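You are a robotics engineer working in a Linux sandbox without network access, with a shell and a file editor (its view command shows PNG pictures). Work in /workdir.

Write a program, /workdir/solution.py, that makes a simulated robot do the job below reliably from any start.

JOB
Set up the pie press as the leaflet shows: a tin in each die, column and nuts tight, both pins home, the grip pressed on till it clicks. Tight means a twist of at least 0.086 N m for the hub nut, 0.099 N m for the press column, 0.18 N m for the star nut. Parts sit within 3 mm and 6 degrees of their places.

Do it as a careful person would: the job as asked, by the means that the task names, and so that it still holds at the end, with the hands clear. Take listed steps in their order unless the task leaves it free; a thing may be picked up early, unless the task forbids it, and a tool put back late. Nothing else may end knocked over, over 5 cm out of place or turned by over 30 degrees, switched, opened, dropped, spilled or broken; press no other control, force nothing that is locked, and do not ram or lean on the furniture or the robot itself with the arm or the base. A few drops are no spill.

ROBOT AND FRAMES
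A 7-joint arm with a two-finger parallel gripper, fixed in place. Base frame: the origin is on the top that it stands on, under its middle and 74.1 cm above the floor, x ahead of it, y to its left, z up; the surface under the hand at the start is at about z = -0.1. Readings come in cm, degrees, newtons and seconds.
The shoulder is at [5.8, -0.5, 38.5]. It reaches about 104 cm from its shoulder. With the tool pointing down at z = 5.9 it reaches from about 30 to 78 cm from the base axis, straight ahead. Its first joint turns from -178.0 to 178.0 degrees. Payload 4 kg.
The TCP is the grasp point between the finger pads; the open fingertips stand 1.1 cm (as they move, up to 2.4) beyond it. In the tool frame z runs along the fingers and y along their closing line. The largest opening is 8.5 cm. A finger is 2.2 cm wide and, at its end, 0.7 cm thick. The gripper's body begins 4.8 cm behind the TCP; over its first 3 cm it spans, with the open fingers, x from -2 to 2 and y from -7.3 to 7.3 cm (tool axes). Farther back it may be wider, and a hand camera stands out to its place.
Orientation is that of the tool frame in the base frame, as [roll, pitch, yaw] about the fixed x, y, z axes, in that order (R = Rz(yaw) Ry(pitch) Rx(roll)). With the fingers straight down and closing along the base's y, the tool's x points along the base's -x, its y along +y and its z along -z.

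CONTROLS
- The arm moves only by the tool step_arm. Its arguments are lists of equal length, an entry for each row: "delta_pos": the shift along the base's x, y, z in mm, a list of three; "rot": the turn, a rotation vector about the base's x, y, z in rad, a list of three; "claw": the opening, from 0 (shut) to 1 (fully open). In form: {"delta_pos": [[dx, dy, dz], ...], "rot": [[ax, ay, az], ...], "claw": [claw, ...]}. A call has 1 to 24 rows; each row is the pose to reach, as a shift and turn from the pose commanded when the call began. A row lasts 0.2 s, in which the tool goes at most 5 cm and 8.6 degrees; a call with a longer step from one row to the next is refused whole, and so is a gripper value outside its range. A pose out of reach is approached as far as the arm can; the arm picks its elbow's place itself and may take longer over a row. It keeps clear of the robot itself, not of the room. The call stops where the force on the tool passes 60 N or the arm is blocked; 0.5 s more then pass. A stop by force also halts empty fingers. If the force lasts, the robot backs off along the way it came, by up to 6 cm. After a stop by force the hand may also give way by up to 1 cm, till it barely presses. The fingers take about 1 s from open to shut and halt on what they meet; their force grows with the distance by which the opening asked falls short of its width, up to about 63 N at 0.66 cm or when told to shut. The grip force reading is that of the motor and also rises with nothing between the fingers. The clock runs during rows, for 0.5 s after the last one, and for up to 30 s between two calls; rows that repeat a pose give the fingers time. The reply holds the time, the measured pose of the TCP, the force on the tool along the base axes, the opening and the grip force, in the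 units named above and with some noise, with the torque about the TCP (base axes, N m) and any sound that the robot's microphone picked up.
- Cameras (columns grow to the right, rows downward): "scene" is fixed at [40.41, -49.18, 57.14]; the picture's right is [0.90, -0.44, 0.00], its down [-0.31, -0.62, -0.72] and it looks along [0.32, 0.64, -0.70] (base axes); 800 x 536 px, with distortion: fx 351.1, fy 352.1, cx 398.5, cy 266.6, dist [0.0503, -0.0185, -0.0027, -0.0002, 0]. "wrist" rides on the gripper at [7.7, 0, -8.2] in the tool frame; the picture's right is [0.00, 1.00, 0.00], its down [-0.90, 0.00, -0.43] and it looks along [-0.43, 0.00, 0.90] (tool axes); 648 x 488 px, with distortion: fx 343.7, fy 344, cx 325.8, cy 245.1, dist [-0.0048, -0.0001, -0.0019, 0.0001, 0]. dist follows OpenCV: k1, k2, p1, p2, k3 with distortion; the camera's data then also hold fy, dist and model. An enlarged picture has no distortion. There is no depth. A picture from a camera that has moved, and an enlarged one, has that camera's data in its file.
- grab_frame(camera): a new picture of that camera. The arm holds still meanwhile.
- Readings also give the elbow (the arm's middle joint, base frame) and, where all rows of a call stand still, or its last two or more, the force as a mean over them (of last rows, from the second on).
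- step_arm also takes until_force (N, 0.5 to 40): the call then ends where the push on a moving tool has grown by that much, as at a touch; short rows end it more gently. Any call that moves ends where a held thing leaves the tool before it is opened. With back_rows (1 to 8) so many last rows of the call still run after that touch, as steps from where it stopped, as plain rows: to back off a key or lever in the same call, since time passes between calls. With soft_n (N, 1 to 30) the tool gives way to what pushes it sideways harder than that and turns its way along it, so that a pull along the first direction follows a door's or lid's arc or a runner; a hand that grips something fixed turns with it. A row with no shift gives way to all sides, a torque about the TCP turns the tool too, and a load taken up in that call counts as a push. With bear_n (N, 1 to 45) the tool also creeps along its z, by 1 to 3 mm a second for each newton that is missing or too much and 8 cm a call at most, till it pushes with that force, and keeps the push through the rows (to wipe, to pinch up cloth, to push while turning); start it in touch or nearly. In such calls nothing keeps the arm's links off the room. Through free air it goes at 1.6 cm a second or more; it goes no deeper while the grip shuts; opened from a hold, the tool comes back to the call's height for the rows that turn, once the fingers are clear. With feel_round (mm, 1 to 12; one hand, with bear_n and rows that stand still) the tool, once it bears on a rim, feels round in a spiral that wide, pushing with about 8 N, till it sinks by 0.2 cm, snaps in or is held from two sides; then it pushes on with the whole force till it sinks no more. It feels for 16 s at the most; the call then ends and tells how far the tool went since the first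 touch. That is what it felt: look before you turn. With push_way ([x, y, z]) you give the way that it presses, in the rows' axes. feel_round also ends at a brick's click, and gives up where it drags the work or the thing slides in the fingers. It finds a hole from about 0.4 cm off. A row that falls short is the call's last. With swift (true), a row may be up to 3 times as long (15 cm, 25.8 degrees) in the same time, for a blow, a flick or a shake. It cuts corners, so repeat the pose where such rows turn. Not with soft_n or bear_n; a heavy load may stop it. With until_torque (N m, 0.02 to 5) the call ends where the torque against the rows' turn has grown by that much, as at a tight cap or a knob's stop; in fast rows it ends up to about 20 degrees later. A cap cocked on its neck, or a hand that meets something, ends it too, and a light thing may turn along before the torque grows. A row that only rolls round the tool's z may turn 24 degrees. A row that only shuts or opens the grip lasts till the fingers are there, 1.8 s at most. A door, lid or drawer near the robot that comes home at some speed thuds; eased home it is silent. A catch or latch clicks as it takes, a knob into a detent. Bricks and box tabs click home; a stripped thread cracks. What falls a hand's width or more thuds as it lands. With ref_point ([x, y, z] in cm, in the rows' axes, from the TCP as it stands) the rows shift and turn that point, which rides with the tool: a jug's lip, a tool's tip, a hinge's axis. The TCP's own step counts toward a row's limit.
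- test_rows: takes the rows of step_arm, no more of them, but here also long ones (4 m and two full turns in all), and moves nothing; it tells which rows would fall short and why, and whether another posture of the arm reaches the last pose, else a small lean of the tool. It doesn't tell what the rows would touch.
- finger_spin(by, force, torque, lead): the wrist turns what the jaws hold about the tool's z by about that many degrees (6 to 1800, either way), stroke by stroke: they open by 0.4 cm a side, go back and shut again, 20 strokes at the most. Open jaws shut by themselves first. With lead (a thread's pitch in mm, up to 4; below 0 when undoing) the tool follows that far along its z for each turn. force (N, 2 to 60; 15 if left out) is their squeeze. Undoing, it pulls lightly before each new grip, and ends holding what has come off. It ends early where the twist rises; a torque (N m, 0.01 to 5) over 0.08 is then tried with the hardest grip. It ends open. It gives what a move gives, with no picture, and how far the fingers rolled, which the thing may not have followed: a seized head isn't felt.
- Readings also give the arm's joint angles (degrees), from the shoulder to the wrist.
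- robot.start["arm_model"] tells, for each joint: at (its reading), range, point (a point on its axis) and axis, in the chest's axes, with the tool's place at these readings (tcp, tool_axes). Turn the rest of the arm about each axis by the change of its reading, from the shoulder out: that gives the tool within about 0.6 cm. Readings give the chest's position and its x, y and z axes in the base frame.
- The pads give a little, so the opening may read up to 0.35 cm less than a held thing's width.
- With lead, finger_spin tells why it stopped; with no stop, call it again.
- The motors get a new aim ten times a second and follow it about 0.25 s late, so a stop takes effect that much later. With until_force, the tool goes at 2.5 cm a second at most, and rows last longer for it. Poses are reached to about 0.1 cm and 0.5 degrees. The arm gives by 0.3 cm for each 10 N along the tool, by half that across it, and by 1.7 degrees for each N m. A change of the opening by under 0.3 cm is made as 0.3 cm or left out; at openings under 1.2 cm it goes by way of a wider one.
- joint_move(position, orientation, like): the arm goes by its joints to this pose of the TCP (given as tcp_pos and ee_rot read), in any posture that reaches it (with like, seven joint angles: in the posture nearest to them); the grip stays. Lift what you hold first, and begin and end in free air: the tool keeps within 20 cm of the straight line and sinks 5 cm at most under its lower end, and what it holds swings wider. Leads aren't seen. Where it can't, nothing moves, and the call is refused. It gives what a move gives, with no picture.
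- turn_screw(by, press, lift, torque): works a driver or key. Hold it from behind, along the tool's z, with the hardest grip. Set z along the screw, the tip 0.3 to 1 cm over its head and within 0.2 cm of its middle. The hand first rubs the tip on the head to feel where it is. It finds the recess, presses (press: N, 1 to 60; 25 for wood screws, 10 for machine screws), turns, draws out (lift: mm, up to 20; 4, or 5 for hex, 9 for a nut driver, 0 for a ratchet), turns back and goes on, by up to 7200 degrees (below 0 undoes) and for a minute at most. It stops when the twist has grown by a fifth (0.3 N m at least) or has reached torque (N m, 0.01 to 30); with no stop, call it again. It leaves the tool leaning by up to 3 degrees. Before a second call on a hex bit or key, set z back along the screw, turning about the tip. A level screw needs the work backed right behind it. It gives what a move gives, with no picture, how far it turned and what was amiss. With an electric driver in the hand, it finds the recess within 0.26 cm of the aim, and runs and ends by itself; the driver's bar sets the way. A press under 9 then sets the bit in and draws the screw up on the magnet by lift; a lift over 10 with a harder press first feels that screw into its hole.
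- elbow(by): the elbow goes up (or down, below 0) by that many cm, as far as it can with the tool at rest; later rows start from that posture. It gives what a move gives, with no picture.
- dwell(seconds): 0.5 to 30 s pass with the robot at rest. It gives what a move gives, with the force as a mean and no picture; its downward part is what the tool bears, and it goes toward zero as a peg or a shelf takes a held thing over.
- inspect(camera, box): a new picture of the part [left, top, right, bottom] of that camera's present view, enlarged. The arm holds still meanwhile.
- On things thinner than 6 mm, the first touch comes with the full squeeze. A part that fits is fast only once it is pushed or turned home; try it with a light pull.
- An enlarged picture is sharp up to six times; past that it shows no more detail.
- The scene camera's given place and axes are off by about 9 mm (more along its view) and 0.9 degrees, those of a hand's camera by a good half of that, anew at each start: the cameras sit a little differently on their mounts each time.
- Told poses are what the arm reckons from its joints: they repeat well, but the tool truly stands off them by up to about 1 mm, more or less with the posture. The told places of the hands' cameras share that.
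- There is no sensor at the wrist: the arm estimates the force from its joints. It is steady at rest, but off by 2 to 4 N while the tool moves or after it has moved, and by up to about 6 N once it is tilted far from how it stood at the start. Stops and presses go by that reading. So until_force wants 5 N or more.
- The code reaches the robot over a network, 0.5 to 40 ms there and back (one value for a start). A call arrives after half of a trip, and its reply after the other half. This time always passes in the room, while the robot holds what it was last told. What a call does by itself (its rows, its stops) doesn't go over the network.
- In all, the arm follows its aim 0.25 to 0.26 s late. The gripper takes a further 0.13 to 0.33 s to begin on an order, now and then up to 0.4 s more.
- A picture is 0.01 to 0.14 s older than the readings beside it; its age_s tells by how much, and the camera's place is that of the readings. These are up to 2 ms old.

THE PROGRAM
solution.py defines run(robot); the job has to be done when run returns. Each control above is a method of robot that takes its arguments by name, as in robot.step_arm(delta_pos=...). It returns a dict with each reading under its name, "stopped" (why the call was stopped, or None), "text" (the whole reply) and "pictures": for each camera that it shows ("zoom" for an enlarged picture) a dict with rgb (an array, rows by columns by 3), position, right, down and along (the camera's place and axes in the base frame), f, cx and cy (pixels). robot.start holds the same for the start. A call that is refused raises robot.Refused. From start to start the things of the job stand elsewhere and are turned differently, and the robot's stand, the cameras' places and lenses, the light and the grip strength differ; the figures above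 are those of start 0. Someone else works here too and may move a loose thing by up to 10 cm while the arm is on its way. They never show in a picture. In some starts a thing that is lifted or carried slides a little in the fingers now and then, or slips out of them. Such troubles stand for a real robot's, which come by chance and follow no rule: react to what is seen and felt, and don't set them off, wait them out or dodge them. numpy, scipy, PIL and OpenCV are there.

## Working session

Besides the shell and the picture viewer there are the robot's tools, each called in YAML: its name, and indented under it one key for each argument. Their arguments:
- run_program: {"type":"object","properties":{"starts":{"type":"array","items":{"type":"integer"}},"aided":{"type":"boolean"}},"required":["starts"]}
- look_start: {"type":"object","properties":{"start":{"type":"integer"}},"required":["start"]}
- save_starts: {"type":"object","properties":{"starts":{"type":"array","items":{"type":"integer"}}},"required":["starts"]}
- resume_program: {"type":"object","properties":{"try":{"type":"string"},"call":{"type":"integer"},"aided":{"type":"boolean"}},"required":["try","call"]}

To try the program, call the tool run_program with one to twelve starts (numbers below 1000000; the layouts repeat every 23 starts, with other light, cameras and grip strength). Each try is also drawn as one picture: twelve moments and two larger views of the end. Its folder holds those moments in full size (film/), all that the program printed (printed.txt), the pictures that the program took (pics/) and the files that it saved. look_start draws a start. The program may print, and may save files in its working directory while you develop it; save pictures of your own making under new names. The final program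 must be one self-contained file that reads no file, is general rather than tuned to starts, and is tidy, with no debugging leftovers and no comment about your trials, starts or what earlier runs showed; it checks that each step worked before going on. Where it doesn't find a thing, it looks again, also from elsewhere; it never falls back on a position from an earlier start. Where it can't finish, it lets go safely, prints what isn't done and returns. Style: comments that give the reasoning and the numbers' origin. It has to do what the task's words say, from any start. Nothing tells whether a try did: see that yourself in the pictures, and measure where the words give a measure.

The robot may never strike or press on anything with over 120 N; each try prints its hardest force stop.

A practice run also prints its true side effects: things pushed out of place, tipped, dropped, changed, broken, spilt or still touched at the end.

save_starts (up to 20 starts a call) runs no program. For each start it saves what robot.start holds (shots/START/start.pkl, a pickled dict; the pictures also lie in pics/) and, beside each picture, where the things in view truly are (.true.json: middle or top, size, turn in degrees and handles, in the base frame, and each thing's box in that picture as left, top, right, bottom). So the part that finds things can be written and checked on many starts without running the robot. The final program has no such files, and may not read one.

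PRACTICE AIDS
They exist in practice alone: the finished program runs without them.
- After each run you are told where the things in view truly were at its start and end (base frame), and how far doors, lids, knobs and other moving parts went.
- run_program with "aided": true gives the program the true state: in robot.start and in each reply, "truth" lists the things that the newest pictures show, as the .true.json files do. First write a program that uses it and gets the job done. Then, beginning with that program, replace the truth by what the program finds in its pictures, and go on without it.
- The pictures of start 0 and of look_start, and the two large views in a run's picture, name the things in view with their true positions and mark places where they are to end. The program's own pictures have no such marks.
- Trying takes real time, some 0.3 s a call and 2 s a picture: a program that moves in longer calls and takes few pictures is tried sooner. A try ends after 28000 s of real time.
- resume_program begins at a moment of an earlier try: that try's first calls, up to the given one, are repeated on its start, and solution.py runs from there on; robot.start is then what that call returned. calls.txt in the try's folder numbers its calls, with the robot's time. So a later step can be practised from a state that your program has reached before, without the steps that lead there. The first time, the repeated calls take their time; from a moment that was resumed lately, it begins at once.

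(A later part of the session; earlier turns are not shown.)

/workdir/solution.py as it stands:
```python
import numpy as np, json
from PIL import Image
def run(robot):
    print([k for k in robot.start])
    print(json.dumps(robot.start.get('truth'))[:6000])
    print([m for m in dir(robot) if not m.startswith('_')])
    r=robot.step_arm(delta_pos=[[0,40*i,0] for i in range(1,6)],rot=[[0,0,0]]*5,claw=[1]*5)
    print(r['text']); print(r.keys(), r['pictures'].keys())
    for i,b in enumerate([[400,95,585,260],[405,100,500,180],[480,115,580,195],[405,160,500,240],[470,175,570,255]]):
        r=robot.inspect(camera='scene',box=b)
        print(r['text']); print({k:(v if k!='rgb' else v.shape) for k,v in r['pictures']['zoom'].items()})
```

View /workdir/runs/004_start5/pics/002_zoom.png

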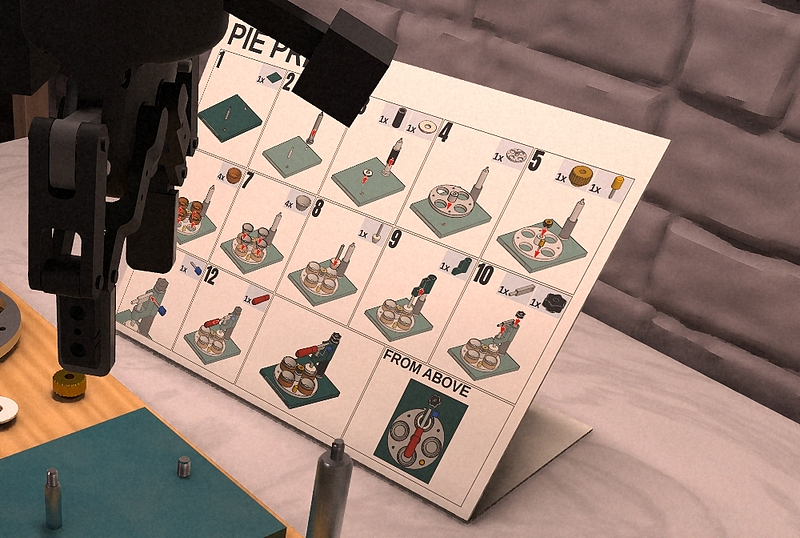

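View /workdir/runs/004_start5/pics/003_zoom.png

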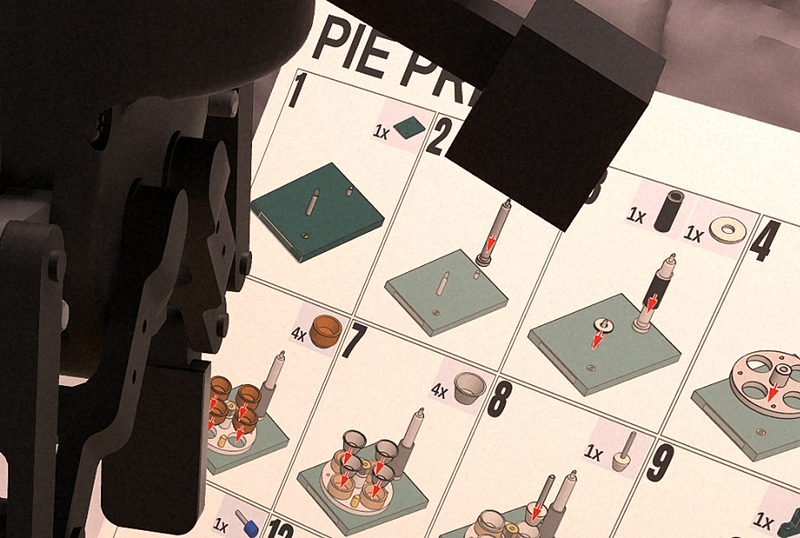

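View /workdir/runs/004_start5/film.png

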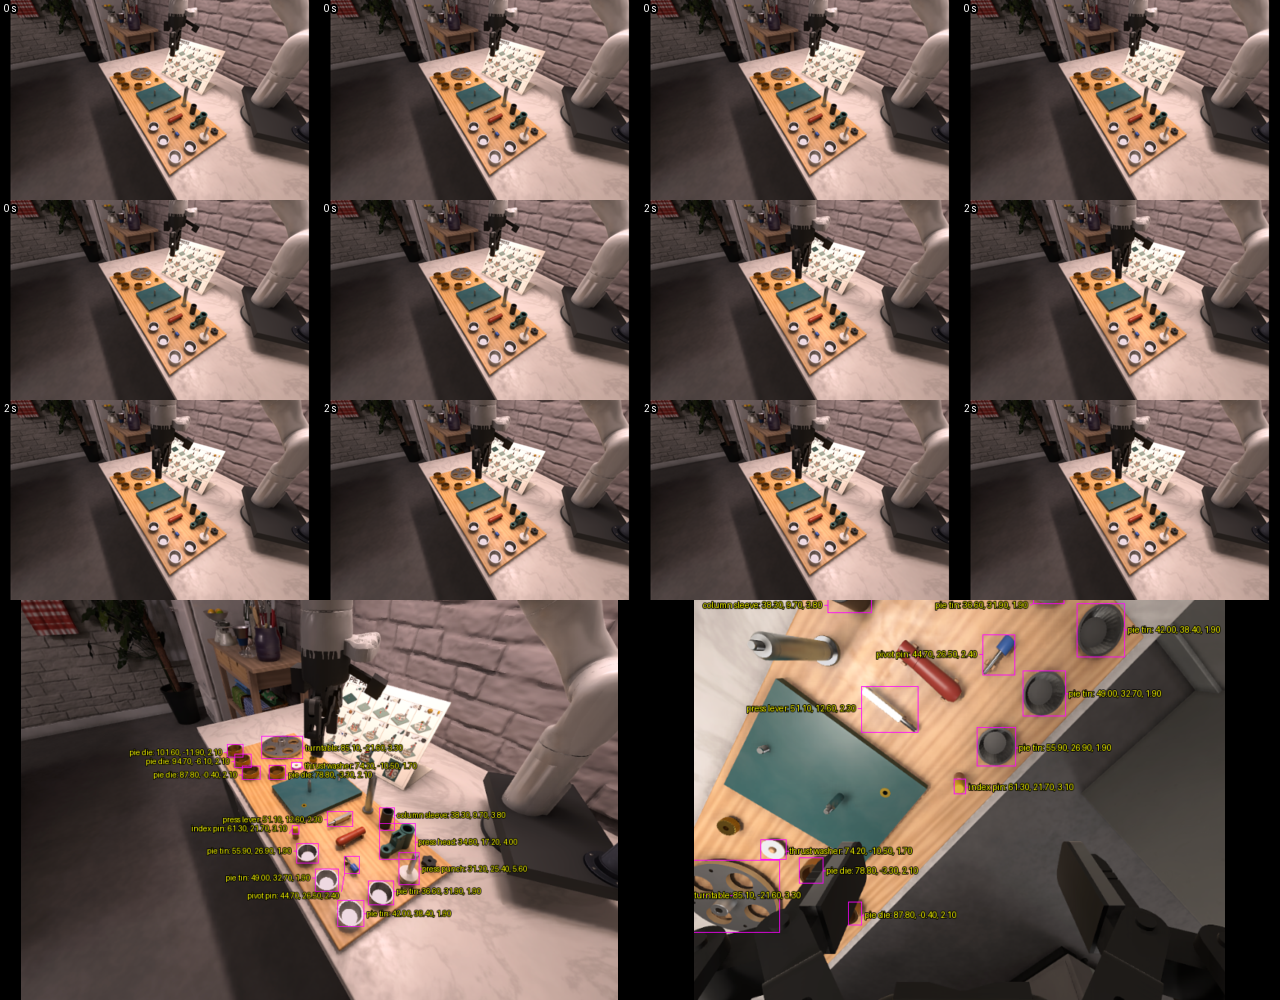

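```bash
cd /workdir; mkdir -p dev; cat > dev/lib0.py <<'E'
import numpy as np, json, pickle, cv2
from scipy.spatial.transform import Rotation as Rot
from PIL import Image
A=np.array
def unit(v):
    v=np.asarray(v,float); return v/np.linalg.norm(v)
def rotz(d): return Rot.from_euler('z',d,degrees=True).as_matrix()
def rotv(ax,d): return Rot.from_rotvec(unit(ax)*np.radians(d)).as_matrix()
def toolR(az,tilt=0.0):
    """fingers down, camera on the side opposite to heading az; tilt leans the fingers toward az"""
    R0=np.diag([-1.,1,-1])
    return rotz(az)@rotv([0,1,0],-tilt)@R0
CAM_P=A([7.7,0,-8.2]); CAM_R=A([[0,1,0],[-0.9024,0,-0.4308],[-0.4308,0,0.9024]]).T
class Arm:
    def __init__(s,robot):
        s.r=robot; s.take(robot.start); s.cp=s.p.copy(); s.cR=s.R.copy(); s.claw=1.0; s.pics=[]
    def take(s,r):
        s.last=r
        if 'tcp_pos' in r:
            s.p=A(r['tcp_pos'],float); s.R=Rot.from_euler('xyz',r['ee_rot'],degrees=True).as_matrix()
            s.q=A(r['joint angles']); s.F=A(r['force']); s.T=A(r['torque']); s.w=r['width']
        return r
    def sync(s):
        s.cp=s.p.copy(); s.cR=s.R.copy()
    def go(s,p=None,R=None,claw=None,step=4.0,ang=7.0,hold=0,**kw):
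        p=s.cp if p is None else A(p,float); R=s.cR if R is None else R
        if claw is not None: s.claw=claw
        rv=Rot.from_matrix(R@s.cR.T).as_rotvec(); d=p-s.cp
        n=max(1,int(np.ceil(np.linalg.norm(d)/step)),int(np.ceil(np.degrees(np.linalg.norm(rv))/ang)))
        fr=list(np.arange(1,n+1)/n)+[1.0]*hold; done=0.0
        while fr:
            f=A(fr[:24])-done; fr=fr[24:]
            r=s.take(s.r.step_arm(delta_pos=(f[:,None]*d*10).tolist(),rot=(f[:,None]*rv).tolist(),claw=[s.claw]*len(f),**kw))
            done+=f[-1]
            if r['stopped']:
                print('STOP',r['stopped']); s.sync(); return r
        s.cp=p.copy(); s.cR=R.copy()
        return r
    def look(s,target,dist,az,tilt):
        R=toolR(az,tilt); along=R@CAM_R[:,2]
        return s.go(A(target)-dist*along-R@CAM_P,R,hold=1)
    def grab(s,cam='wrist'):
        r=s.r.grab_frame(camera=cam); return r['pictures'][cam]
    def zoom(s,box,cam='wrist'):
        r=s.r.inspect(camera=cam,box=[float(b) for b in box]); return r['pictures']['zoom']
    def show(s,tag=''):
        print(tag,'t',s.last.get('t'),'p',s.p,'err',np.round(s.p-s.cp,2),'rerr',np.round(np.degrees(Rot.from_matrix(s.R@s.cR.T).as_rotvec()),2),'F',s.F,'T',s.T,'w',s.w,'q',s.q)
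def board_from_truth(truth):
    th={t['name']:t for t in truth}
    return th
E
cat > dev/e1.py <<'E'
def run(robot):
    a=Arm(robot)
    a.go([50,0,35])
    a.look([45,-25,12],42,-130,15); a.show()
    a.grab()
    print(a.last['text'])
E
cat dev/lib0.py dev/e1.py > solution.py
cat > tmp/lay.py <<'E'
import json,numpy as np,glob
# the layout in the board's own axes
rows={}
for s in list(range(23))+[26]:
    try: t=json.load(open(f'shots/{s}/pics/000_scene.true.json'))['things']
    except: continue
    if len(t)<16: print(s,len(t)); continue
    P=np.array([x['centre'] for x in t]); rows[s]=(P,t)
P0=rows[0][0]; 
def fit(P,Q):
    a=P[:,:2]-P[:,:2].mean(0); b=Q[:,:2]-Q[:,:2].mean(0)
    return np.arctan2((a[:,0]*b[:,1]-a[:,1]*b[:,0]).sum(),(a*b).sum())
L=[]
for s,(P,t) in rows.items():
    th=fit(P0,P)+np.radians(130.4)
    c,sn=np.cos(th),np.sin(th); R=np.array([[c,-sn,0],[sn,c,0],[0,0,1]])
    l=(P-P.mean(0))@R; L.append(l)
    far=P[3]; print(s,round(np.degrees(th),2),t[0]['yaw'],P.mean(0).round(2),'far die r',np.hypot(far[0]-6,far[1]).round(1),np.linalg.norm(far-[6,0,38.5]).round(1), 'tt r',np.hypot(P[1][0]-6,P[1][1]).round(1))
L=np.array(L)
for i,x in enumerate(rows[0][1]): print(x['name'],L[:,i].mean(0).round(2),L[:,i].std(0).round(2),x['size'])
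E
python3 tmp/lay.py
```

```text
0 130.4 130.0 [61.24 -1.73  3.24] far die r 97.2 103.6 tt r 83.3
1 142.14 142.0 [58.68  9.83  2.54] far die r 95.4 102.2 tt r 81.6
2 140.48 140.0 [60.74  9.04  2.88] far die r 97.1 103.6 tt r 83.1
4 137.04 137.0 [62.15  7.28  3.19] far die r 97.7 104.1 tt r 83.5
5 140.37 140.0 [60.44 11.82  2.64] far die r 96.3 103.0 tt r 82.0
6 141.0 141.0 [60.09  8.69  2.48] far die r 96.6 103.3 tt r 82.8
7 131.63 131.0 [59.22 -0.36  3.18] far die r 95.2 101.7 tt r 81.4
8 136.56 136.0 [59.28  5.58  3.19] far die r 95.1 101.6 tt r 81.2
9 138.24 138.0 [58.72  7.    3.24] far die r 94.8 101.3 tt r 80.8
10 131.34 131.0 [61.26  0.73  3.14] far die r 96.7 103.2 tt r 82.7
11 128.77 129.0 [61.84 -2.28  3.29] far die r 97.4 103.8 tt r 83.5
12 132.73 133.0 [62.29  1.66  3.08] far die r 97.8 104.2 tt r 83.8
13 134.36 134.0 [60.79  2.44  2.44] far die r 96.7 103.4 tt r 82.8
14 133.18 133.0 [59.2   2.57  3.04] far die r 94.8 101.4 tt r 80.8
15 136.05 136.0 [60.56  5.21  2.84] far die r 96.3 102.8 tt r 82.2
16 132.34 132.0 [59.36  0.21  2.69] far die r 95.3 102.0 tt r 81.6
17 138.69 138.0 [61.23  8.62  2.64] far die r 97.1 103.7 tt r 82.9
18 131.42 131.0 [59.75  0.92  2.48] far die r 95.3 102.0 tt r 81.3
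19 139.86 140.0 [60.05 10.45  2.48] far die r 96.0 102.7 tt r 81.8
20 137.48 137.0 [59.29  6.51  2.64] far die r 95.2 101.9 tt r 81.3
21 137.91 138.0 [61.74  7.2   2.94] far die r 97.6 104.1 tt r 83.5
22 134.7 134.0 [58.76  3.32  2.59] far die r 94.6 101.4 tt r 80.7
26 131.26 131.0 [59.51  0.94  2.38] far die r 94.9 101.7 tt r 81.0
thrust washer [-24.81   8.44  -0.91] [0.02 0.02 0.03] [4.0, 4.0, 0.3]
turntable [-40.28   9.98   0.69] [0.03 0.03 0.03] [17.0, 17.0, 3.5]
index pin [ 5.64 -8.18  0.44] [0.02 0.03 0.02] [1.6, 1.6, 4.2]
pie die [-46.86  -7.99  -0.51] [0.03 0.03 0.03] [5.9, 5.8, 2.7]
pie tin [31.14 -8.77 -0.76] [0.03 0.03 0.02] [5.1, 4.8, 2.2]
pie die [-37.87  -8.02  -0.51] [0.03 0.03 0.03] [5.9, 5.8, 2.7]
pie tin [22.13 -8.74 -0.76] [0.03 0.02 0.02] [5.1, 4.8, 2.2]
pie die [-28.86  -8.05  -0.51] [0.03 0.03 0.03] [5.9, 5.8, 2.7]
pie tin [13.14 -8.7  -0.76] [0.03 0.02 0.02] [5.1, 4.8, 2.2]
pie die [-23.83  -0.08  -0.51] [0.04 0.02 0.03] [5.9, 5.8, 2.7]
pie tin [31.17 -0.27 -0.76] [0.03 0.03 0.02] [5.1, 4.8, 2.2]
column sleeve [15.72 15.79  1.22] [0.02 0.03 0.03] [3.2, 3.0, 6.2]
press punch [31.19  8.23  2.96] [0.03 0.03 0.03] [4.3, 4.3, 9.6]
press head [23.21 12.23  1.34] [0.03 0.03 0.02] [3.6, 9.5, 6.4]
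press lever [ 7.7   5.37 -0.36] [0.03 0.02 0.02] [1.0, 1.4, 8.3]
pivot pin [21.47 -1.24 -0.26] [0.03 0.03 0.02] [1.6, 1.6, 5.0]
```

run_program:
  starts: [5]
  aided: true

```text
start 5: the program ran to its end; ended at 6 s after 3 calls; force stops 0; side effects: none; picture: runs/005_start5/film.png
truly, at the start (base frame, cm): thrust washer middle [74.2, -10.5, 1.7], turned 140.0 degrees; turntable middle [85.1, -21.6, 3.3], turned 140.0 degrees; index pin middle [61.3, 21.7, 3.1], turned 140.0 degrees; pie die middle [101.6, -11.9, 2.1], turned 140.0 degrees; pie tin middle [42.0, 38.4, 1.9], turned 140.0 degrees; pie die middle [94.7, -6.1, 2.1], turned 140.0 degrees; pie tin middle [49.0, 32.7, 1.9], turned 140.0 degrees; pie die middle [87.8, -0.4, 2.1], turned 140.0 degrees; pie tin middle [55.9, 26.9, 1.9], turned 140.0 degrees; pie die middle [78.8, -3.3, 2.1], turned 140.0 degrees; pie tin middle [36.6, 31.9, 1.9], turned 140.0 degrees; column sleeve middle [38.3, 9.7, 3.8], turned 140.0 degrees; press punch middle [31.2, 25.4, 5.6], turned 140.0 degrees; press head middle [34.8, 17.2, 4.0], turned 140.0 degrees; press lever middle [51.1, 12.6, 2.3], turned 140.0 degrees; pivot pin middle [44.7, 26.5, 2.4], turned 30.0 degrees
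truly, at the end (base frame, cm): thrust washer middle [74.2, -10.5, 1.7], turned 140.0 degrees; turntable middle [85.1, -21.6, 3.3], turned 140.0 degrees; index pin middle [61.3, 21.7, 3.1], turned 140.0 degrees; pie die middle [101.6, -11.9, 2.1], turned 140.0 degrees; pie tin middle [42.0, 38.4, 1.9], turned 140.0 degrees; pie die middle [94.7, -6.1, 2.1], turned 140.0 degrees; pie tin middle [49.0, 32.7, 1.9], turned 140.0 degrees; pie die middle [87.8, -0.4, 2.1], turned 140.0 degrees; pie tin middle [55.9, 26.9, 1.9], turned 140.0 degrees; pie die middle [78.8, -3.3, 2.1], turned 140.0 degrees; pie tin middle [36.6, 31.9, 1.9], turned 140.0 degrees; column sleeve middle [38.3, 9.7, 3.8], turned 140.0 degrees; press punch middle [31.2, 25.4, 5.6], turned 140.0 degrees; press head middle [34.8, 17.2, 4.0], turned 140.0 degrees; press lever middle [51.1, 12.6, 2.3], turned 140.0 degrees; pivot pin middle [44.7, 26.5, 2.4], turned 30.0 degrees
 t 5.5 p [ 56.35 -11.37  37.96] err [-0.04  0.05 -0.04] rerr [-0.14 -0.01 -0.07] F [ 0.   0.2 -0.4] T [-0.07 -0.02  0.13] w 8.53 q [-19.9  39.2 -30.4  61.9  29.1  94.3  42.9]
t: 5.5
tcp_pos: [56.35, -11.37, 37.96]
ee_rot: [179.9, 15.1, 49.9]
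force: [0.0, 0.2, -0.4]
torque: [-0.07, -0.02, 0.13]
width: 8.53
grasp_force: 0.1
joint angles: [-19.9, 39.2, -30.4, 61.9, 29.1, 94.3, 42.9]
elbow: [30.6, -9.52, 71.29]
joints allow a turn about the tool's z of: [240.0, -150.0]
chest position: [0.01, 0.01, 38.48]
chest axes: [[1.0, 0.0, 0.0], [0.0, 1.0, 0.0], [0.0, 0.0, 1.0]]
```

```bash
cd /workdir; ls runs runs/005_start5/pics
```

```text
runs:
002_start1
004_start5
005_start5

runs/005_start5/pics:
000_scene.json
000_scene.png
000_wrist.json
000_wrist.png
004_wrist.json
004_wrist.png
```

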